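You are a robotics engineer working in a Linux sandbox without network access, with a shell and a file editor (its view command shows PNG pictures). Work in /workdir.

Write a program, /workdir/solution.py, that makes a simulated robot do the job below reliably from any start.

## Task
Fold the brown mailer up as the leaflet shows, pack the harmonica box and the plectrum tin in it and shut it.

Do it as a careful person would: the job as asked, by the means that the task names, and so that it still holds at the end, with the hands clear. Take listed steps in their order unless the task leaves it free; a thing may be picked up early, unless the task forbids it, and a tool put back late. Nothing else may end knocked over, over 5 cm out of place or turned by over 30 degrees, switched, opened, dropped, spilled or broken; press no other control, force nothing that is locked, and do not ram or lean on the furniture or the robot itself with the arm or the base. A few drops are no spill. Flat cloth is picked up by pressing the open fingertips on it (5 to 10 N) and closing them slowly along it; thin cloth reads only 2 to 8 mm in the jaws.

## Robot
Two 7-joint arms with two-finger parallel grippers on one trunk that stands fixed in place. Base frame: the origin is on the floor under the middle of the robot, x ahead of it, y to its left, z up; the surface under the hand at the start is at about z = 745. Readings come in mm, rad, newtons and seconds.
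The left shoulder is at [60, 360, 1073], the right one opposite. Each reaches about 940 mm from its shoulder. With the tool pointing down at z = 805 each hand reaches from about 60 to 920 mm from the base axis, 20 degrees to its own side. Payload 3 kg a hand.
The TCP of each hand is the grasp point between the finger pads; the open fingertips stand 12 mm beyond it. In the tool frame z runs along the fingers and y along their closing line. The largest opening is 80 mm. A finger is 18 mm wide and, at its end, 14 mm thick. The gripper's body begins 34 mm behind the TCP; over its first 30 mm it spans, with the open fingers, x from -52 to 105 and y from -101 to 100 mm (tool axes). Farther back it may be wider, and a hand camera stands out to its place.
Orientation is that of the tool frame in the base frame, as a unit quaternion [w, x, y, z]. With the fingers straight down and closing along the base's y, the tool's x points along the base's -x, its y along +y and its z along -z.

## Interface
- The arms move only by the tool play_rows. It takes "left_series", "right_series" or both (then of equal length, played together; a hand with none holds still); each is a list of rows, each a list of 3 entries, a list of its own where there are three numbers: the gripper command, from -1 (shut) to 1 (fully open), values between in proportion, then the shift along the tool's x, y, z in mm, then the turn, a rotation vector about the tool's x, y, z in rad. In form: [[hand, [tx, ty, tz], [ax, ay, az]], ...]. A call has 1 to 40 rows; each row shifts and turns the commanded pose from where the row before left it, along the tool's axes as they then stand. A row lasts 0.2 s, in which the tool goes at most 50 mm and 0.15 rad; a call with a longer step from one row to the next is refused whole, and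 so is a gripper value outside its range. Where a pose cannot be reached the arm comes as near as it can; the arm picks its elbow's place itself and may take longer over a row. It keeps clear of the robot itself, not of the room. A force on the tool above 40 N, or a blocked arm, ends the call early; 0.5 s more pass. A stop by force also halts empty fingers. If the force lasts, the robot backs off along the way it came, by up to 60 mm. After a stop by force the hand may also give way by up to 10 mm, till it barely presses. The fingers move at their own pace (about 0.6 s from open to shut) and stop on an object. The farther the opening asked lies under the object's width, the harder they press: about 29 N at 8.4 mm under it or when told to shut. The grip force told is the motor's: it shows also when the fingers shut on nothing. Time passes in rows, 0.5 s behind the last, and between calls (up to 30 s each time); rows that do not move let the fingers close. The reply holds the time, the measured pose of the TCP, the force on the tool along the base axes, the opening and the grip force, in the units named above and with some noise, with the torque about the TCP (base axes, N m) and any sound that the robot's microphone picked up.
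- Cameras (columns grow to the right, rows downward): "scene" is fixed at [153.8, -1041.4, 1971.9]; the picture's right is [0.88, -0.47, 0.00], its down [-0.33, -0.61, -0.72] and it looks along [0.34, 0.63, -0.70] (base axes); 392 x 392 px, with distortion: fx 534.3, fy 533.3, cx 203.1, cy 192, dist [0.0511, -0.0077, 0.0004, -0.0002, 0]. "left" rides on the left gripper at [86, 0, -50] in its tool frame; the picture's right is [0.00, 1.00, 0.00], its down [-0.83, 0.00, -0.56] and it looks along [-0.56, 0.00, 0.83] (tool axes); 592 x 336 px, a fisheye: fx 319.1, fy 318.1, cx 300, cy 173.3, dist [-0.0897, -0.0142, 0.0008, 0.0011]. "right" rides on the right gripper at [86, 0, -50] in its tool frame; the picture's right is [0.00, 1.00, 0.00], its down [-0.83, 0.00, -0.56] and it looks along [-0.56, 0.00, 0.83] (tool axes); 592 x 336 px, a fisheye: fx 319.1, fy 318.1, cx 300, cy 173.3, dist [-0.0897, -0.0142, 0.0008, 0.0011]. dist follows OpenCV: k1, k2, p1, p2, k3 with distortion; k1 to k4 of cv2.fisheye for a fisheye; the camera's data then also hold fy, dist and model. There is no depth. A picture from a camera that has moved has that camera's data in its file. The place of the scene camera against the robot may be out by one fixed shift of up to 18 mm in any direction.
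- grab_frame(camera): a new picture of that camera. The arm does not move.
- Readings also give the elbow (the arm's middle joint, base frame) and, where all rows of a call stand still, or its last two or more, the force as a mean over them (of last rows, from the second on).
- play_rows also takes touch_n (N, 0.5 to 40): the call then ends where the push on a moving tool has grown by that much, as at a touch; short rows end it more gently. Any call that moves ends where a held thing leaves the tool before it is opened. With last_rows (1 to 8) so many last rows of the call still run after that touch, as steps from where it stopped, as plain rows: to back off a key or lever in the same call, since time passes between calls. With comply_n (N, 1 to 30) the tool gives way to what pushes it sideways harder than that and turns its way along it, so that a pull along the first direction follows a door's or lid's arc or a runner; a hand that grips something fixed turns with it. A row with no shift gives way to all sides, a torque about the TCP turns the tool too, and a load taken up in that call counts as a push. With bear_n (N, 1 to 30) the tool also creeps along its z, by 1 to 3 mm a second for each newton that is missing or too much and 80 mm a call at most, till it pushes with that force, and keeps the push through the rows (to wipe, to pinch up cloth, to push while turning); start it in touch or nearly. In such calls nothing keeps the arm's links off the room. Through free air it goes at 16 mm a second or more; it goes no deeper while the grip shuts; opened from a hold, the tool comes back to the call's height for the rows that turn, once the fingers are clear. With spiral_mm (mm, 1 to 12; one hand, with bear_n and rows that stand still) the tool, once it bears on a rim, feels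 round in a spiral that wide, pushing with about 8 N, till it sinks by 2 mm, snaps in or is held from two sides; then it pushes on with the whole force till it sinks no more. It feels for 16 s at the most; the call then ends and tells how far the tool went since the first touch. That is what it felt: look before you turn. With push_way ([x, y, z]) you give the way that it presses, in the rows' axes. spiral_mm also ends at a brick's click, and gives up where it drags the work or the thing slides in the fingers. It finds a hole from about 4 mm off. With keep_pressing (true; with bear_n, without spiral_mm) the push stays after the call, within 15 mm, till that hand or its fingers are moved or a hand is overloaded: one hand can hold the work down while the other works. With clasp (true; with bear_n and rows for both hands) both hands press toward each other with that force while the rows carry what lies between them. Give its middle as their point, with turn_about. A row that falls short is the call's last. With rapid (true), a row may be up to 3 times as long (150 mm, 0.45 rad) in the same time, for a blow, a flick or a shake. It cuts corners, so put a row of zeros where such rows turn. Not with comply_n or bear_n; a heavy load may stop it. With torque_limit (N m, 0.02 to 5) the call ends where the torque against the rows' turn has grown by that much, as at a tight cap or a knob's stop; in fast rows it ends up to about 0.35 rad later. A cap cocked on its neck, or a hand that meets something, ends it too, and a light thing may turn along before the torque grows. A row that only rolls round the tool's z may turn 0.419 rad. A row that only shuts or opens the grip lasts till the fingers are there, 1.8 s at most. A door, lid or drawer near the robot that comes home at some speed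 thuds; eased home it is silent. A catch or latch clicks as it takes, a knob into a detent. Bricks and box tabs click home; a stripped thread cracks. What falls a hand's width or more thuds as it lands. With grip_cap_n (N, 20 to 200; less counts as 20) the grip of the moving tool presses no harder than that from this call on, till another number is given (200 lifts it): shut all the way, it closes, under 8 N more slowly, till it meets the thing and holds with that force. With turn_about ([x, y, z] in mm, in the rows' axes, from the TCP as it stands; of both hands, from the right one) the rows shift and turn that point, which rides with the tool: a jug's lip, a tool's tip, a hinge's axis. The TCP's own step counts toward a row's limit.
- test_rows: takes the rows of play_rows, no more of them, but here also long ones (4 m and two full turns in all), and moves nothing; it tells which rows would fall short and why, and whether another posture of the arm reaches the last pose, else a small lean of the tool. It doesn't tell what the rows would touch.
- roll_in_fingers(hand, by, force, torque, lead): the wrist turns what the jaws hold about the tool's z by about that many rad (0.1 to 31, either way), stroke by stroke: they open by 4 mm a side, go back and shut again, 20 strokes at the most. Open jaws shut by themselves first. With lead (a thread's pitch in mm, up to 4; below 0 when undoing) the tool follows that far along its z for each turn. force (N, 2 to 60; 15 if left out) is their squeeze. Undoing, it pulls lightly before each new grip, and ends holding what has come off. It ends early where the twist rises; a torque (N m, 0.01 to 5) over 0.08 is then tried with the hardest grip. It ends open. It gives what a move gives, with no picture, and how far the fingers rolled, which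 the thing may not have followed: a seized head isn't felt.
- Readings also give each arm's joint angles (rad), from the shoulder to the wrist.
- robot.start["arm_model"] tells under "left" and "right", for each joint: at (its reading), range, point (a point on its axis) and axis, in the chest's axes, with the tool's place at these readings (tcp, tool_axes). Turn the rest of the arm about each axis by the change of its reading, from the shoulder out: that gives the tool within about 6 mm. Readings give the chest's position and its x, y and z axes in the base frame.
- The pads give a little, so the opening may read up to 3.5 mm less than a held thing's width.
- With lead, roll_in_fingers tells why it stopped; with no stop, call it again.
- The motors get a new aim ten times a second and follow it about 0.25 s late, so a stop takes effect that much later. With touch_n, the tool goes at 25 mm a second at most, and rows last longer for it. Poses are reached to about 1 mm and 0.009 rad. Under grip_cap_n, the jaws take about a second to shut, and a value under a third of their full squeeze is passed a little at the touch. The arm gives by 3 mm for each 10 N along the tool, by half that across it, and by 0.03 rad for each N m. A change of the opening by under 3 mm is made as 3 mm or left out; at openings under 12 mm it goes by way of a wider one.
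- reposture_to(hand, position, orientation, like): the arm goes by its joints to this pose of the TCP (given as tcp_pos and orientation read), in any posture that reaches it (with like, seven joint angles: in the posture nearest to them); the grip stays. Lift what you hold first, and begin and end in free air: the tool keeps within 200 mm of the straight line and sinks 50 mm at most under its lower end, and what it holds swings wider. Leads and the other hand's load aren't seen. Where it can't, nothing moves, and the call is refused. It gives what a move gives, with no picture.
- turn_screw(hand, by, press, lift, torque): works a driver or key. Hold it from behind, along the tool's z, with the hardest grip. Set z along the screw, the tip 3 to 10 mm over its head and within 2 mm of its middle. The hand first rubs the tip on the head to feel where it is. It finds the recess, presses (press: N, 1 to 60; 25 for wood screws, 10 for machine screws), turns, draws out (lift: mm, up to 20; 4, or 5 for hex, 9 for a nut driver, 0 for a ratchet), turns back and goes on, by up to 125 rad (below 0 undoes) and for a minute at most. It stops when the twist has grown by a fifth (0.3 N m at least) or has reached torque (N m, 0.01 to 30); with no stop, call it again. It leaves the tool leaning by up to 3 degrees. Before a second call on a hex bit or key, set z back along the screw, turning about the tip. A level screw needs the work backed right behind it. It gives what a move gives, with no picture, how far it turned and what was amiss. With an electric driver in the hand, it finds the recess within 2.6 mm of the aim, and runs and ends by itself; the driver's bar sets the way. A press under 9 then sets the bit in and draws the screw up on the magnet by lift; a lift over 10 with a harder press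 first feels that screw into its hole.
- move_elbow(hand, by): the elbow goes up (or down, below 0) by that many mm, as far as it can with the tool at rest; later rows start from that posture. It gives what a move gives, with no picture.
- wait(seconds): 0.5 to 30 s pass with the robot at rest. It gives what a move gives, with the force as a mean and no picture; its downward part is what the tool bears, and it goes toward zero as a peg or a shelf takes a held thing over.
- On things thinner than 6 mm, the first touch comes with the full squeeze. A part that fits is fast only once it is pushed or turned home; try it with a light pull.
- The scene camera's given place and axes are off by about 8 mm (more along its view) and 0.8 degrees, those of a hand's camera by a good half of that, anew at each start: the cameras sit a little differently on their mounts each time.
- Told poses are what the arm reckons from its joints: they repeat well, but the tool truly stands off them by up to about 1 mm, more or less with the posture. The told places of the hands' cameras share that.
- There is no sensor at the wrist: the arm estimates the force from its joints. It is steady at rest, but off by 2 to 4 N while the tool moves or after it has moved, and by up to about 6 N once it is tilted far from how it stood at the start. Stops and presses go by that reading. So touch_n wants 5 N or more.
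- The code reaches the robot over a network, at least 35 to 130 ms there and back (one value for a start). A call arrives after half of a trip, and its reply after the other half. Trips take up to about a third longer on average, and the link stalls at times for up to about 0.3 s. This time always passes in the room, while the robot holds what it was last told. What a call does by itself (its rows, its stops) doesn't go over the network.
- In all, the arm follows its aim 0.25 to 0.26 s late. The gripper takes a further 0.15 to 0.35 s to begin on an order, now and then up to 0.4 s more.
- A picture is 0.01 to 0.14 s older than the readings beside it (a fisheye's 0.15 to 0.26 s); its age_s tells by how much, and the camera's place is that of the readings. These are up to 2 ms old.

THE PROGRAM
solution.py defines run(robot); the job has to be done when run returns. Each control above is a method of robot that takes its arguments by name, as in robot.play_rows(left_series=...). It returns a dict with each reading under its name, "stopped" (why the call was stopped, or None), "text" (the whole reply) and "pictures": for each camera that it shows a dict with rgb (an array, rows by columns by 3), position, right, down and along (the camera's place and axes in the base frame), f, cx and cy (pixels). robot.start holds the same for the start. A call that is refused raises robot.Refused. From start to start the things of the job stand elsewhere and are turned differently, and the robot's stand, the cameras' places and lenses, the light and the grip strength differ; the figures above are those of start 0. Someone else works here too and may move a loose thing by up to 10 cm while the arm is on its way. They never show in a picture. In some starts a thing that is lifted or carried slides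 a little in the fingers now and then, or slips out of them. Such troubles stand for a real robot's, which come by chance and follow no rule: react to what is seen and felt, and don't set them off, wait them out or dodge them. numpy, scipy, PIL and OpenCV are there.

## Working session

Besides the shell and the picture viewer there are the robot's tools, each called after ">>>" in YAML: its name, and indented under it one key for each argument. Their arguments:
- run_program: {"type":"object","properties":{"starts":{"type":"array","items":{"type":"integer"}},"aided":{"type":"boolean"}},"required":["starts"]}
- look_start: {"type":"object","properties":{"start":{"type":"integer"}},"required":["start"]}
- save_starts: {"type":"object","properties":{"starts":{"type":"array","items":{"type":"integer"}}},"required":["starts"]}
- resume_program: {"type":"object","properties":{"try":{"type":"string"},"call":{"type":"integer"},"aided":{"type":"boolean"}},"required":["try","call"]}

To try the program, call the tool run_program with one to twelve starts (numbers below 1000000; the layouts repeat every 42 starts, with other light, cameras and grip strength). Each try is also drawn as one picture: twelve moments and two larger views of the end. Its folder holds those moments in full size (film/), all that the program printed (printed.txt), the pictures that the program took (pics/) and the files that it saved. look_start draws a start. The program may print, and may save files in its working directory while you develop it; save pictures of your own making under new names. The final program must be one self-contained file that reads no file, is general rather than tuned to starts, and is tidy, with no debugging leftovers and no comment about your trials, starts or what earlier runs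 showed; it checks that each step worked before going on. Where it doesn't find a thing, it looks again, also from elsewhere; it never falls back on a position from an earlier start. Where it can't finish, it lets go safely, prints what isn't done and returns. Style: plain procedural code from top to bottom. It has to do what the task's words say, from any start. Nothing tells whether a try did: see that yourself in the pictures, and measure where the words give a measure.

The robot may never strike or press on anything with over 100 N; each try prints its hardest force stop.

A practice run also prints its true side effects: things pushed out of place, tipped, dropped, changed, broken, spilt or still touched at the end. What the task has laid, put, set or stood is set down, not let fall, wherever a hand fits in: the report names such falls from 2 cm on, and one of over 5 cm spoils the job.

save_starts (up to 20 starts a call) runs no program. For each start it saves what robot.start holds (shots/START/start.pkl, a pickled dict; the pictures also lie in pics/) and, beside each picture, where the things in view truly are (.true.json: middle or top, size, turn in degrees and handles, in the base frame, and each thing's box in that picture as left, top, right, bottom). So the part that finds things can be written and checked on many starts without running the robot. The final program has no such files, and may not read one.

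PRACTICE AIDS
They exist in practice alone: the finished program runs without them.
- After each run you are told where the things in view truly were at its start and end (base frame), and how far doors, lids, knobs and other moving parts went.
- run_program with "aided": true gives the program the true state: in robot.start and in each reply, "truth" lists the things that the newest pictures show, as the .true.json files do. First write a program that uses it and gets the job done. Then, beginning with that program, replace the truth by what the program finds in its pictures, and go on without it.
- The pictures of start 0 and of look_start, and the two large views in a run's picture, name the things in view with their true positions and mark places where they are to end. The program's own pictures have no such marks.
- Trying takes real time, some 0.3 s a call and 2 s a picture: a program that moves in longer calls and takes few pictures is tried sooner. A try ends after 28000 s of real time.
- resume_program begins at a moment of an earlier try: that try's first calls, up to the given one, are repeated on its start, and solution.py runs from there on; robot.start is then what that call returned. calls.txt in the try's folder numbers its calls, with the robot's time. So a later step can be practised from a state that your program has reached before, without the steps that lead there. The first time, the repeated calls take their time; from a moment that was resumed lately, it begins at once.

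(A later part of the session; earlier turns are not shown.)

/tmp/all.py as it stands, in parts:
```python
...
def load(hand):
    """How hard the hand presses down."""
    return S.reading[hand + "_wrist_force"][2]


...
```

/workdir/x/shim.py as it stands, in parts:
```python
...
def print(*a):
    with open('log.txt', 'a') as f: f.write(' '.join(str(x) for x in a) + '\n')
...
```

```bash
cd /workdir; grep -n "" runs/057_start461/log.txt | sed -n 1,60p | cut -c1-200; ./rc 057_start461 44 66
```

```text
1:#### step 0 survey from call 0
2:      blank [ 450. -135.  -98.] 1.6,-3.4,0.1
3:      edge 275 place [460, -30, -90] -0.8,-0.6,0.2
4:6 6s survey M134,-46,0 y-8 t0
5:#### step 1 fold_end_walls from call 6
6:      item harm 1.1,-0.5,-0.0 true [606.0, 133.0, 756.0] 0
7:12 22s   pick- harm |l w33.2 M134,-46,0 y-8 t0
8:13 27s   carry- |l w33.2 M134,-46,0 y-8 t0
9:16 32s park- harm M134,-46,0 y-8 t0
10:      blank [ 453. -133.  -98.] -0.9,-1.1,0.2
11:      push to [353. -30. -90.] (1, 1)
12:      blank [352. -29. -90.] 0.4,-1.1,0.1
13:40 83s start_back_wall > B=22
14:      seen ok 0.08 0.0,-1.6,0.0 tip -1/0
15:Trouble with the front: the front wall is not in the jaws
16:56 116s back_off > F=4 M3,6,25 y0 t25
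17:      seen ok 0.08 1.1,-0.7,0.7 F 8/4; tip 22/25
18:Trouble with the front: the front wall is not in the jaws
19:72 148s back_off M4,5,25 y0 t25
20:      seen ok 0.07 0.7,-1.6,0.8 F 8/5; tip 23/25
21:Trouble with the front: the front wall is not in the jaws
22:88 179s back_off > F=9 M3,3,24 y1 t25
23:      seen ok 0.08 0.6,-1.1,0.2 F 11/9; tip 22/25
24:91 182s FAILED the front does not stay folded M-1,6,24 y0 t25
25:fold:962 < fold_end_walls:1401 < run:1594
frame [462. -29. 745.] -89.0
46 96s l(-40,100,4)w80 r(40,-127,111)w62 M0,5,24 y-89 t23 B=22
47 98s l(-40,100,4)w80 r(40,-90,52)w59 M0,5,24 y-89 t23 
48 101s l(-40,100,4)w80 r(40,-90,52)w18 M0,5,22 y-89 t21 
49 103s l(-220,38,139)w80 r(40,-90,52)w18 M0,5,22 y-89 t21 
50 105s l(-220,39,140)w80 r(40,-89,53)w10 M0,-1,17 y-90 t16 F=20
51 107s l(-220,39,140)w80 r(40,-90,52)w30 M0,1,23 y-90 t22 F=4
52 109s l(-220,39,140)w80 r(55,-89,92)w30 M3,4,26 y-89 t25 B=24
53 111s l(-220,39,140)w80 r(100,-88,162)w30 M3,4,26 y-89 t25 
54 112s l(-220,39,140)w80 r(100,-88,162)w30 M3,4,26 y-89 t25 
55 114s l(-235,38,180)w80 r(100,-88,162)w30 M3,4,26 y-89 t25 
56 116s l(-280,38,250)w80 r(100,-88,162)w30 M3,4,26 y-89 t25 
57 119s l(-189,-32,250)w80 r(190,-29,249)w80 M3,4,26 y-89 t25 
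62 128s l(-37,99,4)w80 r(45,-127,114)w61 M3,4,26 y-89 t25 
63 129s l(-37,99,4)w80 r(45,-89,53)w60 M3,4,26 y-89 t25 
64 132s l(-37,99,4)w80 r(45,-89,53)w18 M3,2,22 y-89 t21 B=21
65 134s l(-216,35,139)w80 r(45,-89,53)w18 M3,2,22 y-89 t21 
66 137s l(-216,35,139)w80 r(45,-89,54)w9 M3,-3,18 y-89 t16 F=22
```

```bash
cd /workdir; ./rc 057_start426 48 66; ./rc 057_start459 62 80; diff <(sed -n '/^def fold_front_wall/,/^def fold_back_wall/p' p_bak_051/4_fold.py) <(sed -n '/^def fold_front_wall/,/^def fold_back_wall/p' p/4_fold.py)
```

```text
frame [488.  -1. 745.] -90.0
48 98s l(-41,96,4)w80 r(41,-130,113)w60 M0,0,24 y-90 t23 B=23
49 100s l(-41,96,4)w80 r(41,-92,54)w60 M0,0,24 y-90 t23 
50 102s l(-41,96,4)w80 r(41,-92,54)w18 M0,-1,23 y-90 t22 
51 104s l(-220,33,140)w80 r(41,-92,54)w18 M0,-1,23 y-90 t22 
52 106s l(-220,33,140)w80 r(40,-92,55)w3 M0,-17,14 y-89 t12 F=43
53 108s l(-221,33,140)w80 r(40,-62,43)w3 M-1,-4,4 y-89 t3 F=86
54 110s l(-220,33,140)w80 r(40,-40,35)w3 M-1,-4,4 y-89 t2 F=122
55 113s l(-221,32,140)w80 r(40,-79,38)w3 M-1,-6,3 y-90 t2 F=62
57 118s l(-196,-7,10)w70 r(41,-79,37)w3 M-1,-6,3 y-90 t1 
58 121s l(-196,-7,5)w70 F0,-5,18 r(41,-79,37)w3 M-1,-6,4 y-90 t0 F=64
59 122s l(-195,-7,5)w70 F-1,-4,15 r(41,-79,37)w3 M-1,-6,4 y-90 t0 
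60 124s l(-195,-7,5)w70 F0,-4,15 r(41,-79,38)w14 M-1,-6,2 y-90 t0 F=62
61 126s l(-195,-7,5)w70 F0,-4,16 r(40,-79,37)w3 M-1,-6,2 y-90 t0 F=64
62 128s l(-196,-7,5)w70 F0,-4,16 r(40,-79,37)w40 M-1,-5,2 y-89 t0 F=62
63 131s l(-196,-7,5)w70 F1,-4,16 r(199,-63,170)w40 M-1,-5,2 y-89 t0 
64 133s l(-196,-7,5)w70 F0,-4,16 r(190,-34,250)w80 M-1,-5,2 y-89 t0 
frame [461. -69. 745.] -90.0
63 125s l(-40,102,4)w80 r(38,-126,113)w60 M0,4,24 y-90 t23 B=23 L=3
64 127s l(-40,102,4)w80 r(38,-89,53)w60 M0,4,24 y-90 t23 
65 129s l(-40,102,4)w80 r(38,-89,53)w18 M0,4,23 y-90 t21 
66 131s l(-221,41,139)w80 r(38,-89,53)w18 M0,3,22 y-90 t21 
67 133s l(-220,42,139)w80 r(39,-89,54)w3 M0,-11,14 y-91 t12 F=43
68 135s l(-220,42,139)w80 r(38,-57,43)w3 M-1,1,4 y-91 t3 F=86
69 137s l(-220,41,140)w80 r(39,-36,35)w3 M-1,2,3 y-91 t1 F=123
70 140s l(-220,42,139)w80 r(39,-74,37)w3 M-1,0,3 y-91 t2 F=62
72 145s l(-196,1,10)w70 r(39,-74,37)w3 M-1,-1,3 y-91 t2 
73 147s l(-196,1,6)w70 F-1,-4,14 r(39,-74,37)w3 M-1,0,5 y-91 t0 lo=-2
74 149s l(-196,1,6)w70 F-1,-4,14 r(39,-74,37)w14 M-1,0,2 y-91 t0 lo=-0
75 151s l(-196,1,6)w70 F-1,-4,14 r(39,-75,37)w3 M-1,0,2 y-91 t0 
76 153s l(-196,1,6)w70 F-1,-4,14 r(39,-75,37)w40 M-1,0,2 y-91 t0 
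77 156s l(-196,1,6)w70 F-1,-4,14 r(199,-63,169)w40 M-1,0,2 y-91 t0 
78 157s l(-196,1,6)w70 F-1,-3,14 r(189,-33,250)w80 M-1,0,2 y-91 t0 L=-0
```

```bash
cd /workdir; cat > /tmp/gf.py <<'E'
import pickle,glob,numpy as np
for d in sorted(glob.glob('runs/04[2-9]*')+glob.glob('runs/05*')):
    try: rec=pickle.load(open(d+'/rec.pkl','rb'))
    except Exception: continue
    g=[(e['call'],e['r'][h+'_gripper_force'],e['r'][h+'_grip_width']) for e in rec for h in ('left','right') if e['r'][h+'_gripper_force']>10]
    if g: print(d,'max',max(x[1] for x in g),'median',np.median([x[1] for x in g]))
E
python3 /tmp/gf.py
```

```text
runs/042_start106 max 25.2 median 20.1
runs/042_start123 max 21.4 median 20.8
runs/042_start72 max 33.5 median 28.9
runs/042_start86 max 39.2 median 30.15
runs/042_start95 max 33.8 median 33.1
runs/043_start106 max 25.3 median 24.8
runs/044_start106 max 25.4 median 24.9
runs/045_start106 max 25.2 median 25.2
runs/046_start106 max 25.6 median 24.95
runs/047_start86 max 39.3 median 39.099999999999994
runs/048_start128 max 23.7 median 22.7
runs/048_start133 max 39.6 median 34.7
runs/048_start137 max 33.5 median 25.65
runs/048_start140 max 40.5 median 31.2
runs/048_start148 max 28.5 median 25.0
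runs/048_start152 max 33.7 median 26.0
runs/048_start165 max 44.1 median 31.6
runs/048_start324 max 42.7 median 41.7
runs/049_start182 max 26.4 median 25.8
runs/049_start190 max 40.6 median 39.7
runs/049_start195 max 37.5 median 36.9
runs/049_start207 max 36.3 median 27.85
runs/049_start45 max 26.6 median 25.9
runs/050_start195 max 37.9 median 36.9
runs/052_start195 max 37.2 median 19.3
runs/053_start195 max 23.3 median 20.2
runs/054_start195 max 24.7 median 21.0
runs/055_start195 max 23.3 median 22.1
runs/056_start195 max 23.1 median 21.8
runs/057_start420 max 31.0 median 19.9
runs/057_start421 max 21.8 median 21.0
runs/057_start424 max 24.6 median 23.85
runs/057_start425 max 25.3 median 20.05
runs/057_start426 max 24.5 median 23.9
runs/057_start428 max 27.1 median 22.0
runs/057_start431 max 21.5 median 20.45
runs/057_start448 max 24.9 median 23.7
runs/057_start459 max 24.8 median 23.9
runs/057_start461 max 20.3 median 19.7
```

```bash
cd /workdir; for s in 420 425 428 426 424 448; do echo == $s; sed -n '/#### step 4/,/#### step 5/p' runs/057_start$s/log.txt | cut -c1-200 | head -24; done
```

```text
== 420
#### step 4 fold_lid_flaps from call 200
207 471s fold_wing- |r w2.9 > B=91 lw=95
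      seen ok 0.09 2.4,-2.4,0.0 
213 486s hold_top |l F-2,-1,16 e0,2,6 |r w2.9
216 492s free_card |l F-1,-1,16 e0,2,6
224 515s fold_wing |l F-1,0,9 e0,1,4 |r F-9,-1,-7 > lw=108 lt=94 li=86 rw=97 M0,-1,16 y-2 t10
      seen ok 0.27 -20.5,3.9,1.1 lw 90/108; tip 0/10
233 536s fold_wing |r F-8,-1,-4 > L=-4 rw=92 M7,5,12 y5 t7
      seen ok 0.13 -11.6,2.7,-0.2 L 5/-4; lw 88/105
242 556s fold_wing |r F-6,-2,-4 > lw=118 M7,5,11 y5 t7
      seen ok 0.09 -10.9,1.1,0.6 lw 85/116; rw 35/94
244 559s FAILED the right wing does not stay folded M11,-1,11 y0 t7
fold:962 < fold_lid_flaps:1437 < run:1594
== 425
#### step 4 fold_lid_flaps from call 185
192 441s fold_wing- |r w2.9 > lw=94
      seen ok 0.03 1.4,0.5,-0.8 
198 455s hold_top |l F0,1,17 e1,1,6 |r w2.9
201 461s free_card |l F0,1,17 e1,1,6
209 484s fold_wing |l F0,0,10 > lw=115 lt=94 li=85 rw=104 M-4,-2,12 y0 t8
      seen ok 0.12 -15.3,-0.2,0.3 L 6/-1; lw 89/115
218 504s fold_wing |l F1,2,6 > L=-6 lw=103 rw=76 M12,2,14 y1 t9
      seen ok 0.13 -15.6,0.5,-0.5 L 4/-6; lw 88/103; tip 0/9
227 523s fold_wing M14,2,14 y1 t9
      seen ok 0.11 -15.3,0.5,0.3 L 5/-5; lw 86/102; tip 0/9
229 526s FAILED the right wing does not stay folded M15,0,14 y0 t9
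fold:962 < fold_lid_flaps:1437 < run:1594
== 428
#### step 4 fold_lid_flaps from call 227
234 522s fold_wing- |r w2.9 > B=90 lw=94
      seen ok 0.09 2.0,-1.9,-0.5 
240 536s hold_top |l F1,-2,16 e1,1,6 |r w2.9
243 543s free_card |l F2,-2,16 e1,1,6
251 566s fold_wing |r F-2,7,-1 > lw=112 lt=94 li=85 rw=95 M-2,-1,16 y-1 t10
      seen ok 0.18 -20.4,-2.3,0.4 L 9/-1; lw 90/112; tip 0/10
260 586s fold_wing |r F-2,6,-3 > L=-6 lw=96 rw=85 M19,3,16 y0 t10
      seen ok 0.19 -18.4,0.3,0.2 L 4/-6; lw 89/97; tip 0/10
269 606s fold_wing |r F-2,6,-3 M17,3,15 y0 t9
      seen ok 0.13 -16.6,0.2,0.1 L 5/-4; lw 89/96; tip 0/9
271 609s FAILED the right wing does not stay folded M17,0,14 y0 t9
fold:962 < fold_lid_flaps:1437 < run:1594
== 426
#### step 4 fold_lid_flaps from call 160
167 388s fold_wing- |r w2.9 > B=90 lw=93
      seen ok 0.09 2.1,0.1,0.4 
173 402s hold_top |l F1,-1,16 e0,1,6 |r w2.9
176 408s free_card |l F1,-1,16 e0,1,6
184 429s fold_wing > rw=67 M8,9,0 y5 t0
      seen ok 0.05 -1.5,0.3,0.1 
193 451s   free_card > T=38 M6,-2,41 y0 t47
194 453s fold_tuck M6,42,57 y0 t90
      seen LOST 0.40 -6.5,14.1,-0.9 L -54/0; tip 0/90
      seen LOST 0.38 -6.5,14.1,-0.9 L -54/0; tip 0/90
      seen LOST 0.38 -6.5,14.1,-0.9 L -54/0; tip 0/90
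200 462s FAILED the mailer does not look as it should M6,42,57 y0 t90
look:938 < fold:959 < fold_lid_flaps:1438 < run:1594
== 424
#### step 4 fold_lid_flaps from call 202
209 462s fold_wing- |r w3.0 > B=90 lw=94
      seen ok 0.10 3.2,-1.3,-0.0 
216 478s hold_top |l F4,4,16 e2,1,7 |r w3.0 > lw=98 lt=95 li=86 M-3,1,1 y0 t0
219 484s free_card |l F4,4,16 e2,1,6 M-3,1,1 y0 t0
227 508s fold_wing |l F4,1,15 e1,1,6 > L=-4 lw=94 rw=96 M-3,-2,3 y-1 t2
      seen ok 0.03 -2.2,-2.4,0.5 
236 530s   free_card |l F5,2,15 e2,1,6 > L=-55 T=54 M1,3,1 y0 t1
237 532s fold_tuck |l F4,3,15 e2,1,6 M1,3,1 y0 t0
      seen ok 0.03 -0.6,-1.5,0.6 L -51/-55
#### step 5 pack_tin from call 239
== 448
#### step 4 fold_lid_flaps from call 208
215 488s fold_wing- |r w2.9 > B=90 lw=94
      seen ok 0.10 1.1,-0.6,-0.3 
222 504s hold_top |l F-1,1,23 e1,2,8 |r w2.9
225 510s free_card |l F-1,1,23 e1,2,8
233 533s fold_wing |l F-2,2,23 e0,2,7 > rw=93 M1,-1,0 y-1 t0
      seen ok 0.07 -0.9,0.1,-0.1 rw 90/93
242 554s   free_card |l F-2,2,17 e0,2,6 > L=-54 T=54
243 556s fold_tuck |l F-4,1,18 e0,2,6
      seen ok 0.05 -0.9,0.1,0.1 L -51/-54
#### step 5 pack_tin from call 245
```

```bash
cd /workdir; ./rc 057_start420 206 226; ./rc 057_start426 167 186; ./rc 057_start424 209 228; grep -h "front" runs/042_start123/log.txt runs/048_start128/log.txt | cut -c1-160
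```

```text
frame [521.  -1. 745.] -87.0
206 469s l(-54,51,102)w60 r(62,-57,29)w3 M0,0,2 y-87 t0 lfe=90 li=91 lt=89 lo=90 ri=92 rt=88 ro=90 lbe=90 F=90 rbe=90 rfe=90 B=89 lw=128
207 471s l(-198,38,102)w80 r(62,-57,29)w3 M0,-1,2 y-87 t0 lw=95
208 474s l(-189,-32,250)w80 r(62,-57,29)w3 M0,-1,2 y-87 t0 
211 482s l(-81,-13,82)w60 r(61,-57,28)w3 M0,-1,2 y-87 t0 
212 484s l(-81,-12,75)w60 F-1,-1,7 r(62,-57,28)w3 M0,-1,1 y-87 t0 
213 486s l(-81,-12,74)w60 F-2,-1,16 r(62,-57,28)w3 M0,-1,2 y-87 t0 
214 488s l(-81,-12,74)w60 F-1,-1,16 r(62,-57,29)w14 M0,-1,1 y-87 t0 
215 490s l(-81,-12,74)w60 F-1,-1,16 r(61,-57,29)w3 M0,-1,2 y-87 t0 
216 492s l(-81,-12,74)w60 F-1,-1,16 r(61,-57,29)w30 M0,-1,1 y-87 t0 
217 496s l(-81,-12,74)w60 F-1,-1,16 r(263,-4,171)w30 M0,-1,1 y-87 t0 
219 503s l(-81,-11,74)w60 F-1,0,16 r(115,128,102)w80 F-4,-2,-5 M0,-1,1 y-87 t0 
220 506s l(-83,-11,73)w60 F-4,0,12 r(63,64,102)w80 F-3,-4,-3 M1,-6,16 y-90 t10 li=88 lt=93 rw=107 lw=109
221 508s l(-83,-11,72)w60 F-3,1,11 r(59,50,102)w32 F-4,-3,-5 M2,-4,18 y-89 t11 rw=122
222 511s l(-82,-12,72)w60 F-3,0,9 r(58,51,103)w3 M3,-4,19 y-89 t11 rw=172
223 513s l(-81,-12,72)w60 F-2,0,9 r(58,50,104)w60 F-6,-3,-6 M3,-4,18 y-89 t11 rw=97
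224 515s l(-81,-12,72)w60 F-1,0,9 r(202,36,103)w80 F-9,-1,-7 M3,-4,17 y-89 t10 
225 518s l(-81,-12,72)w60 F-1,0,8 r(192,-34,251)w80 M3,-4,18 y-89 t10 
frame [488.  -1. 745.] -89.0
167 388s l(-198,38,103)w80 r(60,-55,28)w3 M0,0,2 y-89 t0 ri=92 rt=88 ro=90 li=91 rfe=90 lbe=90 rbe=90 lt=88 lw=93 F=90 lfe=90 lo=90 B=90
168 391s l(-187,-32,250)w80 r(60,-56,28)w3 M0,0,2 y-89 t0 
171 398s l(-81,-10,83)w60 r(60,-55,28)w3 M0,0,2 y-89 t0 
172 401s l(-81,-9,74)w60 F1,-2,11 r(60,-55,28)w3 M0,0,2 y-89 t0 
173 402s l(-81,-9,74)w60 F1,-1,16 r(60,-56,28)w3 M0,0,2 y-89 t0 
174 404s l(-81,-9,74)w60 F1,-1,16 r(60,-56,28)w14 M0,0,1 y-89 t0 
175 406s l(-81,-9,74)w60 F1,-1,16 r(60,-56,28)w3 M0,0,2 y-89 t0 
176 408s l(-81,-9,74)w60 F1,-1,16 r(60,-55,28)w30 M0,0,1 y-89 t0 
177 411s l(-81,-9,74)w60 F2,0,15 r(262,2,170)w30 M0,0,1 y-89 t0 
179 419s l(-81,-9,73)w60 F2,0,13 r(114,133,102)w80 M2,7,1 y-84 t0 
180 422s l(-82,-9,72)w60 F0,0,12 r(62,69,102)w80 M6,-2,4 y-90 t2 rw=130 L=-3
181 424s l(-82,-10,69)w60 r(57,55,102)w41 M9,9,2 y-83 t0 rw=80 L=-1
182 426s l(-82,-10,69)w60 r(57,55,102)w41 M9,9,2 y-83 t0 
183 427s l(-82,-10,69)w60 r(57,54,102)w60 M10,9,2 y-83 t0 
184 429s l(-82,-10,69)w60 r(202,42,102)w80 M10,9,1 y-83 t0 rw=67
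185 432s l(-82,-10,69)w60 r(192,-29,250)w80 M11,9,1 y-83 t0 
frame [484.   1. 745.] -88.0
209 462s l(-197,39,102)w80 r(62,-57,28)w3 M0,0,2 y-88 t0 li=91 lt=88 lbe=90 lw=94 lo=90 rt=87 ri=92 ro=90 rfe=90 rbe=90 lfe=90 F=90 B=90
210 465s l(-188,-31,250)w80 r(62,-57,28)w3 M0,0,2 y-88 t0 
213 473s l(-80,-11,82)w60 r(62,-57,28)w3 M0,0,2 y-88 t0 
214 475s l(-79,-10,74)w60 F3,2,8 r(62,-57,28)w3 M0,0,2 y-88 t0 
215 477s l(-78,-10,73)w60 F4,2,15 r(62,-57,28)w3 M0,0,2 y-88 t0 li=88 lt=93 lw=98
216 478s l(-78,-10,73)w60 F4,4,16 r(62,-57,28)w3 M0,0,2 y-88 t0 
217 480s l(-78,-11,73)w60 F4,4,16 r(62,-58,28)w14 M0,0,2 y-88 t0 li=86 lt=95
218 482s l(-78,-11,73)w60 F4,4,16 r(62,-58,28)w3 M0,0,2 y-88 t0 
219 484s l(-78,-11,73)w60 F4,4,16 r(62,-58,28)w30 M0,0,2 y-88 t0 
220 487s l(-78,-11,73)w60 F4,2,17 r(264,-1,170)w30 M0,0,2 y-88 t0 
222 495s l(-78,-10,73)w60 F5,2,16 r(117,130,102)w80 M0,0,2 y-88 t0 
223 498s l(-80,-10,73)w60 F2,1,16 r(63,67,102)w80 M0,-2,6 y-89 t3 lw=101 rw=118
224 500s l(-80,-10,73)w60 F2,2,16 r(58,52,102)w20 M0,-1,5 y-89 t2 lw=94 rw=138 L=-4
225 503s l(-79,-11,73)w60 F3,1,16 r(60,53,103)w4 M1,-4,6 y-90 t3 rw=172 L=-0
226 506s l(-79,-10,73)w60 F4,1,15 r(60,53,103)w60 M1,-3,5 y-90 t2 rw=120 L=-4
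227 508s l(-79,-10,73)w60 F4,1,15 r(203,37,103)w80 M0,-3,4 y-90 t2 B=88 rw=96
228 510s l(-79,-10,73)w60 F4,1,16 r(193,-32,251)w80 M0,-3,4 y-90 t2 
71 143s fold_front_wall
94 207s fold_front_ear |l F-1,-3,15 e1,1,6 > F=55 rfe=78
110 256s fold_front_ear- |r F2,-4,17 e0,2,6 > lfe=78
116 271s hold_leaning_front |l w2.8 |r F1,-3,16 e0,2,6 > F=82
```

```bash
cd /workdir; cat kin.py | head -60; ./rc 057_start426 177 179 j; grep -n "^17[6-9]\|^18[01]" runs/057_start426/calls.txt | cut -c1-250; ls runs/057_start426 runs/057_start426/film
```

```text
import numpy as np,pickle
from geo import *
S=pickle.load(open('/workdir/shots/30/start.pkl','rb')); M=S['arm_model']; CH=A(S['chest position'])
def model(h):
    m=M[h]; return A(m['at']),A(m['range']),A(m['point'])+CH,A(m['axis']),A(m['tcp'])+CH,A(m['tool_axes'])
def rod(a,t):
    K=A([[0,-a[2],a[1]],[a[2],0,-a[0]],[-a[1],a[0],0]]); return np.eye(3)+np.sin(t)*K+(1-np.cos(t))*K@K
MD={h:model(h) for h in ('left','right')}
def fk(h,q):
    at,rg,P,AX,tcp,TA=MD[h]; R=np.eye(3); t=np.zeros(3); ps=[]; axs=[]
    for i in range(7):
        ps.append(R@P[i]+t); axs.append(R@AX[i]); Q=rod(AX[i]/np.linalg.norm(AX[i]),q[i]-at[i]); t=t+R@(P[i]-Q@P[i]); R=R@Q
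    return R@tcp+t,R@TA.T,A(ps),A(axs)
def ik(h,p,R,q=None,it=60):
    at,rg=MD[h][:2]; q=at.copy() if q is None else q.copy(); mid=rg.mean(1); hw=(rg[:,1]-rg[:,0])/2
    for k in range(it):
        pc,Rc,ps,axs=fk(h,q); e=np.r_[(p-pc)/300,Rot.from_matrix(R@Rc.T).as_rotvec()]
        J=np.r_[np.cross(axs,pc-ps).T/300,axs.T]; Ji=J.T@np.linalg.inv(J@J.T+1e-3*np.eye(6)); x=(q-mid)/hw
        d=Ji@e+(np.eye(7)-Ji@J)@(-.1*x**7)*(k<it-8); d*=min(1,.3/np.abs(d).max()); q=np.clip(q+d,rg[:,0]+.02,rg[:,1]-.02)
    return q,np.linalg.norm(e[:3])*300+np.linalg.norm(e[3:])*100
def reach(h,hand,c=(490,0),q=None):
    p,R,g=hand; Q=rz(-90); q,e=ik(h,A([*c,745])+Q@p,Q@R,q); rg=MD[h][1]; m=np.minimum(q-rg[:,0],rg[:,1]-q)
    return q,'err%.0f j%d:%.2f q=%s'%(e,m.argmin()+1,m.min(),np.round(q,1))
if __name__=='__main__':
    for h in MD: print(MD[h][1].tolist(), np.round(MD[h][2]).tolist()); print(fk(h,MD[h][0])[:2])
def swing(h,p,R,q):
    """walk the self-motion both ways; returns list of q"""
    out=[]; rg=MD[h][1]
    for sg in (-1,1):
        qq=q.copy(); prev=None; L=[]
        for k in range(200):
            pc,Rc,ps,axs=fk(h,qq); J=np.r_[np.cross(axs,pc-ps).T/300,axs.T]; n=np.linalg.svd(J)[2][-1]
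            n=n*(np.sign(n@prev) if prev is not None else sg); prev=n; e=np.r_[(p-pc)/300,Rot.from_matrix(R@Rc.T).as_rotvec()]
            qq=qq+.04*n+np.linalg.pinv(J)@e
            if (qq<rg[:,0]).any() or (qq>rg[:,1]).any(): break
            L.append(qq.copy())
        out=L[::-1] if sg<0 else out+L
    return out
frame [488.  -1. 745.] -89.0
177 411s l(-81,-9,74)w60 F2,0,15[0.1 0.5 0.1 2.4 1.7 1.1 0.3] r(262,2,170)w30[-1.4  1.   1.6  2.5 -1.2  1.2  1. ] M0,0,1 y-89 t0 ri=92 rt=88 ro=90 li=91 rfe=90 lbe=90 rbe=90 lt=89 lw=93 F=90 lfe=90 lo=90 B=90
179 419s l(-81,-9,73)w60 F2,0,13[0.1 0.5 0.1 2.4 1.7 1.1 0.3] r(114,133,102)w80[ 0.1  0.6  0.1  2.   1.4  1.2 -2.6] M2,7,1 y-84 t0 
176:176 407.8 s play_rows
177:177 411.4 s play_rows
178:178 415.0 s reposture_to
179:179 419.0 s play_rows
180:180 421.6 s play_rows
181:181 423.8 s play_rows
runs/057_start426:
calls.txt
film
film.png
log.txt
pics
printed.txt
rec.pkl
solution.py
states.pkl
views.pkl

runs/057_start426/film:
00_0s.png
01_28s.png
02_52s.png
03_70s.png
04_98s.png
05_126s.png
06_159s.png
07_207s.png
08_261s.png
09_305s.png
10_381s.png
11_462s.png
```

```bash
cd /workdir; for s in 421 459 420 425 428 426 424 448; do echo == $s; sed -n '/#### step 3/,/#### step 4/p' runs/057_start$s/log.txt | cut -c1-170 | grep -v free_card | head -24; done
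```

```text
== 421
#### step 3 fold_side_walls from call 130
134 299s hold_leaning_front |l w3.0 |r F1,-2,15 e0,1,4 > F=81
139 316s straighten_walls |l F0,1,8 w3.0 > F=92 B=91
      seen ok 0.03 0.6,0.1,-0.0 B 93/91
146 330s raise_side_wall |l w3.0 > lbe=85 rfe=89 ro=85 rt=7 ri=6
151 339s roll_inner_wall |l F2,2,6 w3.0 > ro=89 rt=74 ri=94
   156 (11, 7)      z 22.8 Fz 31 w 9.7 gf 7 o 90 t 70 i 110 tab 81.5,3.1 B 84
   158 (16, 14.5)   z 22.8 Fz 18 w 14.6 gf 0 o 90 t 70 i 106 tab 77.2,3.2 B 82
   159 (16, 0)      z 22.9 Fz 20 w 9.2 gf 21 o 90 t 69 i 111 tab 81.9,3.1 B 82
   160 (11, 0)      z 22.9 Fz 33 w 9.2 gf 21 o 90 t 69 i 111 tab 81.9,3.1 B 82
   162 (12, 14.5)   z 22.9 Fz 28 w 14.3 gf 0 o 90 t 70 i 105 tab 77.3,3.2 B 82
   166 (11, 7)      z 23.3 Fz 32 w 9.5 gf 8 o 90 t 67 i 113 tab 81.6,3.3 B 82
   168 (16, 14.5)   z 23.0 Fz 19 w 14.6 gf 0 o 90 t 70 i 106 tab 76.8,3.3 B 82
   169 (16, 0)      z 23.0 Fz 19 w 9.2 gf 21 o 90 t 69 i 111 tab 82.0,3.1 B 82
   170 (11, 0)      z 23.0 Fz 32 w 9.2 gf 21 o 90 t 69 i 111 tab 81.9,3.1 B 82
   172 (12, 14.5)   z 22.9 Fz 28 w 14.3 gf 0 o 90 t 70 i 106 tab 77.9,3.2 B 82
   176 (11, 7)      z 23.4 Fz 32 w 9.5 gf 8 o 90 t 66 i 113 tab 81.6,3.4 B 82
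   178 (16, 14.5)   z 23.0 Fz 18 w 14.6 gf 1 o 90 t 69 i 106 tab 76.6,3.4 B 82
   179 (16, 0)      z 23.2 Fz 20 w 9.2 gf 21 o 90 t 69 i 111 tab 81.9,3.1 B 82
   180 (11, 0)      z 23.1 Fz 32 w 9.2 gf 21 o 90 t 69 i 111 tab 81.9,3.1 B 82
   182 (12, 14.5)   z 23.0 Fz 29 w 14.3 gf 0 o 90 t 70 i 106 tab 77.6,3.2 B 82
184 403s FAILED the tabs of the right inner wall do not click home |l F-3,1,8 w3.0 > B=67 lbe=82 ro=52 rt=40 ri=70
latch_inner_wall:1224 < fold_side_wall:1232 < fold_side_walls:1425 < run:1594
== 459
#### step 3 fold_side_walls from call 114
118 275s hold_leaning_front |l w2.7 |r F-1,-1,18 e0,0,4 > F=81
123 292s straighten_walls |l F-1,1,6 w2.7 > F=92 B=91
      seen ok 0.03 -0.7,-0.3,-0.0 B 92/91
130 306s raise_side_wall |l F0,2,6 w2.7 > lbe=83 rfe=89 ro=85 rt=6 ri=6
135 315s roll_inner_wall |l w3.1 > ro=89 rt=72 ri=98
   140 (11, 7)      z 21.5 Fz 29 w 9.4 gf 8 o 90 t 67 i 113 tab 81.8,3.3 B 82
   142 (16, 14.5)   z 21.2 Fz 15 w 14.4 gf 0 o 90 t 69 i 105 tab 75.9,3.4 B 82
   143 (16, 0)      z 21.1 Fz 16 w 9.4 gf 24 o 90 t 69 i 111 tab 81.9,3.1 B 82
   144 (11, 0)      z 21.1 Fz 29 w 9.4 gf 24 o 90 t 69 i 111 tab 81.9,3.1 B 82
   146 (12, 14.5)   z 21.0 Fz 25 w 14.0 gf 0 o 90 t 71 i 104 tab 76.5,3.2 B 82
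   150 (11, 7)      z 21.2 Fz 31 w 9.4 gf 8 o 90 t 66 i 114 tab 81.7,3.4 B 82
   152 (16, 14.5)   z 21.2 Fz 15 w 14.4 gf 0 o 90 t 68 i 107 tab 76.4,3.5 B 82
   153 (16, 0)      z 21.2 Fz 15 w 9.4 gf 24 o 90 t 69 i 111 tab 81.9,3.1 B 82
   154 (11, 0)      z 21.2 Fz 29 w 9.4 gf 24 o 90 t 69 i 111 tab 81.9,3.1 B 82
   156 (12, 14.5)   z 20.8 Fz 26 w 14.0 gf 0 o 90 t 71 i 104 tab 76.4,3.2 B 82
   160 (11, 7)      z 21.3 Fz 32 w 9.4 gf 8 o 90 t 67 i 113 tab 81.7,3.4 B 82
   162 (16, 14.5)   z 20.9 Fz 15 w 14.4 gf 0 o 90 t 68 i 107 tab 76.4,3.5 B 82
   163 (16, 0)      z 21.1 Fz 16 w 9.4 gf 24 o 90 t 69 i 111 tab 81.9,3.1 B 82
   164 (11, 0)      z 21.1 Fz 28 w 9.4 gf 24 o 90 t 69 i 111 tab 82.0,3.1 B 82
   166 (12, 14.5)   z 20.7 Fz 26 w 14.4 gf 0 o 90 t 70 i 105 tab 76.4,3.3 B 82
168 380s FAILED the tabs of the right inner wall do not click home |l w2.7 > B=64 ro=52 rt=39 ri=70
latch_inner_wall:1224 < fold_side_wall:1232 < fold_side_walls:1425 < run:1594
== 420
#### step 3 fold_side_walls from call 139
143 330s hold_leaning_front |l w2.9 |r F-2,-2,14 e0,2,6 > F=81 lfe=76
148 346s straighten_walls |l e0,1,3 w2.9 > F=92 B=91
      seen ok 0.05 1.6,-0.7,-0.3 B 92/91; lfe 85/76
155 361s raise_side_wall |l w2.9 > rfe=89 ro=85 rt=6 ri=6
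160 370s roll_inner_wall |l F2,0,6 e1,1,3 w2.9 > ro=89 rt=74 ri=95
   !! call 165 ['heard: click, click']
   165 (11, 7)      z 21.0 Fz 27 w 9.6 gf 10 o 90 t 81 i 99 tab 81.9,1.8 B 87
   167 (16, 14.5)   z 21.3 Fz 10 w 14.6 gf 0 o 90 t 80 i 99 tab 80.8,1.8 B 88
   168 (12, 14.5)   z 20.1 Fz 19 w 14.6 gf 0 o 90 t 89 i 92 tab 82.0,0.9 B 88
170 389s latch_inner_wall |l w2.9 > B=88 lbe=88 rt=88 ri=92
      seen ok 0.09 -0.4,-1.5,0.0 lfe 85/77
175 402s hold_upright_front- |l w2.9 |r w3.1
184 421s raise_side_wall- |r w2.9 > F=90 lfe=89 lo=86 lt=6 li=5
189 430s roll_inner_wall- |l w21.1 |r F-6,2,-3 w2.9 > lo=89 lt=94 li=68
   !! call 193 ['heard: click, click']
   193 (11, 7)      z 20.7 Fz 25 w 9.6 gf 12 o 90 t 81 i 99 tab 81.9,1.8 B 89
   195 (16, 14.5)   z 20.5 Fz 11 w 14.6 gf 0 o 90 t 84 i 95 tab 80.7,1.4 B 89
   196 (12, 14.5)   z 19.9 Fz 19 w 14.6 gf 0 o 90 t 89 i 91 tab 82.0,0.8 B 89
198 448s latch_inner_wall- |r w2.9 > lt=89 li=91
      seen ok 0.11 1.2,-2.0,-0.1 
#### step 4 fold_lid_flaps from call 200
== 425
#### step 3 fold_side_walls from call 124
128 299s hold_leaning_front |l w2.9 |r F1,-1,16 e0,1,5 > F=81
133 315s straighten_walls |l F2,0,7 e0,0,3 w2.9 > F=92 B=91
      seen ok 0.03 -0.4,0.1,-0.4 B 90/91; lfe 85/78
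140 330s raise_side_wall |l F-2,2,8 e0,1,3 w2.9 > rfe=89 ro=84 rt=12 ri=6
145 339s roll_inner_wall |l F3,1,8 e1,1,3 w2.9 > ro=89 rt=84 ri=82
   !! call 150 ['heard: click, click']
   150 (11, 7)      z 21.0 Fz 25 w 9.6 gf 11 o 90 t 80 i 100 tab 81.9,1.9 B 86
   152 (16, 14.5)   z 20.7 Fz 12 w 14.5 gf 0 o 90 t 81 i 98 tab 80.8,1.8 B 88
   153 (12, 14.5)   z 20.1 Fz 18 w 14.5 gf 0 o 90 t 89 i 92 tab 82.1,0.9 B 88
155 357s latch_inner_wall |l F0,0,6 w2.9 > B=88 rt=88 ri=92
      seen ok 0.06 -0.4,-0.6,-0.4 lfe 85/78
160 370s hold_upright_front- |l F2,-1,6 w2.9 |r w2.9
169 388s raise_side_wall- |r w2.9 > lfe=89 lo=86 lt=7 li=6
174 398s roll_inner_wall- |l w20.9 |r w2.9 > lo=89 lt=93 li=70
   !! call 176 ['heard: click, click']
   178 (11, 7)      z 20.7 Fz 29 w 9.6 gf 14 o 90 t 87 i 94 tab 82.0,1.1 B 89
   180 (16, 14.5)   z 20.5 Fz 12 w 14.5 gf 0 o 90 t 88 i 91 tab 80.7,0.9 B 89
   181 (12, 14.5)   z 20.3 Fz 21 w 14.5 gf 0 o 90 t 90 i 90 tab 80.7,0.8 B 89
183 418s latch_inner_wall- |r w2.9 > lt=90 li=90
      seen ok 0.06 2.1,0.9,-0.9 
#### step 4 fold_lid_flaps from call 185
== 428
#### step 3 fold_side_walls from call 156
160 360s hold_leaning_front |l w2.9 |r F1,-1,16 e0,2,6 > F=81 lfe=76
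165 377s straighten_walls |l F0,-2,6 w2.9 > F=92 B=91
      seen ok 0.03 1.1,-1.2,-0.5 B 92/91; lfe 85/76
172 392s raise_side_wall |l F-3,-1,7 e-1,1,3 w2.9 > rfe=89 ro=84 rt=10 ri=6
177 401s roll_inner_wall |l w2.9 |r w9.6 > ro=90 rt=69 ri=111
   182 (11, 7)      z 22.6 Fz 31 w 9.1 gf 18 o 90 t 66 i 114 tab 81.9,3.4 B 86
   184 (16, 14.5)   z 22.3 Fz 17 w 14.2 gf 0 o 90 t 70 i 106 tab 77.1,3.2 B 86
   185 (16, 0)      z 22.4 Fz 17 w 11.8 gf 19 o 90 t 69 i 107 tab 77.6,3.2 B 86
   186 (11, 0)      z 22.3 Fz 28 w 11.0 gf 19 o 90 t 69 i 108 tab 78.8,3.2 B 86
   188 (12, 14.5)   z 22.1 Fz 25 w 14.2 gf 0 o 90 t 71 i 104 tab 76.4,3.2 B 86
   192 (11, 7)      z 22.3 Fz 30 w 9.4 gf 17 o 90 t 69 i 111 tab 81.9,3.1 B 86
   !! call 193 ['heard: click, click']
   194 (16, 14.5)   z 20.6 Fz 12 w 14.4 gf 0 o 90 t 85 i 94 tab 80.7,1.4 B 88
   195 (12, 14.5)   z 20.2 Fz 19 w 14.4 gf 0 o 90 t 89 i 92 tab 81.8,0.9 B 88
197 440s latch_inner_wall |l w2.9 > B=88 rt=88 ri=92
      seen ok 0.07 -1.9,-1.2,-0.5 lfe 85/78
202 453s hold_upright_front- |l w2.9 |r w2.9
211 472s raise_side_wall- |r w2.9 > F=89 lfe=89 lo=85 lt=6 li=6
216 480s roll_inner_wall- |l w20.4 |r w2.9 > lo=89 lt=92 li=71
   !! call 218 ['heard: click, click']
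   220 (11, 7)      z 21.0 Fz 26 w 9.4 gf 19 o 90 t 81 i 99 tab 81.9,1.8 B 89
   222 (16, 14.5)   z 20.4 Fz 11 w 14.4 gf 0 o 90 t 84 i 95 tab 80.7,1.4 B 89
   223 (12, 14.5)   z 19.6 Fz 19 w 14.4 gf 0 o 90 t 89 i 90 tab 80.7,0.8 B 89
== 426
#### step 3 fold_side_walls from call 99
103 248s hold_leaning_front |l w2.9 |r F0,0,17 e0,1,6 > F=81
108 264s straighten_walls |l F1,0,7 e0,1,3 w2.9 > F=92 B=91
      seen ok 0.03 -0.5,0.3,-0.4 B 92/91
115 279s raise_side_wall |l e0,1,3 w2.9 > rfe=89 ro=85 rt=8 ri=6
120 288s roll_inner_wall |l e0,1,3 w2.9 > ro=89 rt=69 ri=100
   !! call 125 ['heard: click, click']
   125 (11, 7)      z 21.0 Fz 26 w 9.5 gf 12 o 90 t 81 i 99 tab 81.9,1.8 B 87
   127 (16, 14.5)   z 20.9 Fz 12 w 14.4 gf 0 o 90 t 80 i 99 tab 80.8,1.9 B 88
   128 (12, 14.5)   z 19.9 Fz 20 w 14.4 gf 0 o 90 t 89 i 92 tab 82.0,0.9 B 88
130 308s latch_inner_wall |l w2.9 > B=88 rt=88 ri=92
      seen ok 0.04 -0.7,0.7,0.1 
135 319s hold_upright_front- |l w2.9 |r w2.9
144 338s raise_side_wall- |r w2.9 > lfe=89 lo=85 lt=6 li=6
149 346s roll_inner_wall- |l w21.1 |r w2.9 > lo=89 lt=94 li=68
   !! call 153 ['heard: click, click']
   153 (11, 7)      z 20.9 Fz 26 w 9.5 gf 12 o 90 t 83 i 97 tab 82.0,1.6 B 89
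   155 (16, 14.5)   z 20.5 Fz 10 w 14.4 gf 0 o 90 t 84 i 96 tab 81.9,1.4 B 89
   156 (12, 14.5)   z 20.0 Fz 20 w 14.4 gf 0 o 90 t 90 i 91 tab 82.0,0.8 B 89
158 366s latch_inner_wall- |r w2.9 > lt=89 li=91
      seen ok 0.11 2.2,-0.3,0.3 
#### step 4 fold_lid_flaps from call 160
== 424
#### step 3 fold_side_walls from call 141
145 323s hold_leaning_front |l w3.0 |r F-1,0,17 e-1,1,5 > F=81
150 339s straighten_walls |l F0,1,7 w3.0 > F=92 B=91
      seen ok 0.02 0.6,-0.3,0.2 B 91/91
157 354s raise_side_wall |l w3.0 > lbe=84 rfe=89 ro=85 rt=7 ri=6
162 362s roll_inner_wall |l w3.0 > ro=89 rt=73 ri=96
   !! call 167 ['heard: click, click']
   167 (11, 7)      z 20.3 Fz 25 w 9.5 gf 10 o 90 t 81 i 100 tab 82.0,1.9 B 87
   169 (16, 14.5)   z 20.4 Fz 12 w 14.6 gf 0 o 90 t 79 i 100 tab 80.7,2.0 B 88
   170 (12, 14.5)   z 19.2 Fz 19 w 14.6 gf 0 o 90 t 88 i 92 tab 82.0,1.0 B 88
172 382s latch_inner_wall |l w3.0 > B=88 rt=87 ri=92
      seen ok 0.03 0.8,-2.1,0.8 
177 393s hold_upright_front- |l w3.0 |r w3.0
186 412s raise_side_wall- |r w2.7 > F=90 lfe=89 lbe=89 lo=86 lt=6 li=6
191 421s roll_inner_wall- |l w21.6 |r w3.0 > lo=89 lt=97 li=64
   !! call 195 ['heard: click, click']
   195 (11, 7)      z 20.7 Fz 25 w 9.5 gf 10 o 90 t 85 i 96 tab 82.0,1.4 B 89
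   197 (16, 14.5)   z 20.4 Fz 12 w 14.6 gf 0 o 90 t 86 i 94 tab 82.0,1.2 B 89
   198 (12, 14.5)   z 20.0 Fz 20 w 14.6 gf 0 o 90 t 89 i 91 tab 81.8,0.9 B 89
200 440s latch_inner_wall- |r w3.0 > lt=88 li=91
      seen ok 0.15 2.4,-1.0,-0.0 
#### step 4 fold_lid_flaps from call 202
== 448
#### step 3 fold_side_walls from call 147
151 344s hold_leaning_front |l w2.9 |r F1,-1,17 e0,1,6 > F=81
156 361s straighten_walls |l F1,-1,7 e0,1,3 w2.9 > F=92 B=91
      seen ok 0.06 -1.5,1.2,-0.5 B 91/91
163 376s raise_side_wall |l F0,1,8 w2.9 > rfe=89 ro=86 rt=8 ri=5
168 387s roll_inner_wall |l F0,0,8 e0,0,3 w2.9 > ro=90 rt=71 ri=99
   !! call 173 ['heard: click, click']
   173 (11, 7)      z 20.5 Fz 27 w 9.4 gf 11 o 90 t 80 i 100 tab 81.9,1.8 B 87
   175 (16, 14.5)   z 20.6 Fz 13 w 14.4 gf 0 o 90 t 80 i 100 tab 80.7,1.9 B 88
   176 (12, 14.5)   z 19.7 Fz 20 w 14.8 gf 1 o 90 t 88 i 92 tab 82.0,1.0 B 88
178 406s latch_inner_wall |l w2.9 > B=88 rt=87 ri=92
      seen ok 0.08 -0.2,-1.1,-0.2 
183 418s hold_upright_front- |l F0,-1,7 w2.9 |r w2.9
192 437s raise_side_wall- |r w2.9 > lfe=89 lo=86 lt=6 li=5
197 445s roll_inner_wall- |l F6,0,3 w21.6 |r w2.9 > lo=89 lt=96 li=66
   !! call 201 ['heard: click, click']
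   201 (11, 7)      z 20.6 Fz 27 w 9.4 gf 10 o 90 t 86 i 94 tab 82.0,1.2 B 89
   203 (16, 14.5)   z 20.4 Fz 14 w 14.4 gf 0 o 90 t 87 i 93 tab 81.5,1.0 B 89
   204 (12, 14.5)   z 20.2 Fz 22 w 14.4 gf 0 o 90 t 89 i 91 tab 82.0,0.8 B 89
206 465s latch_inner_wall- |r w2.9 > lt=88 li=91
      seen ok 0.13 0.7,-0.2,-0.1 
#### step 4 fold_lid_flaps from call 208
```

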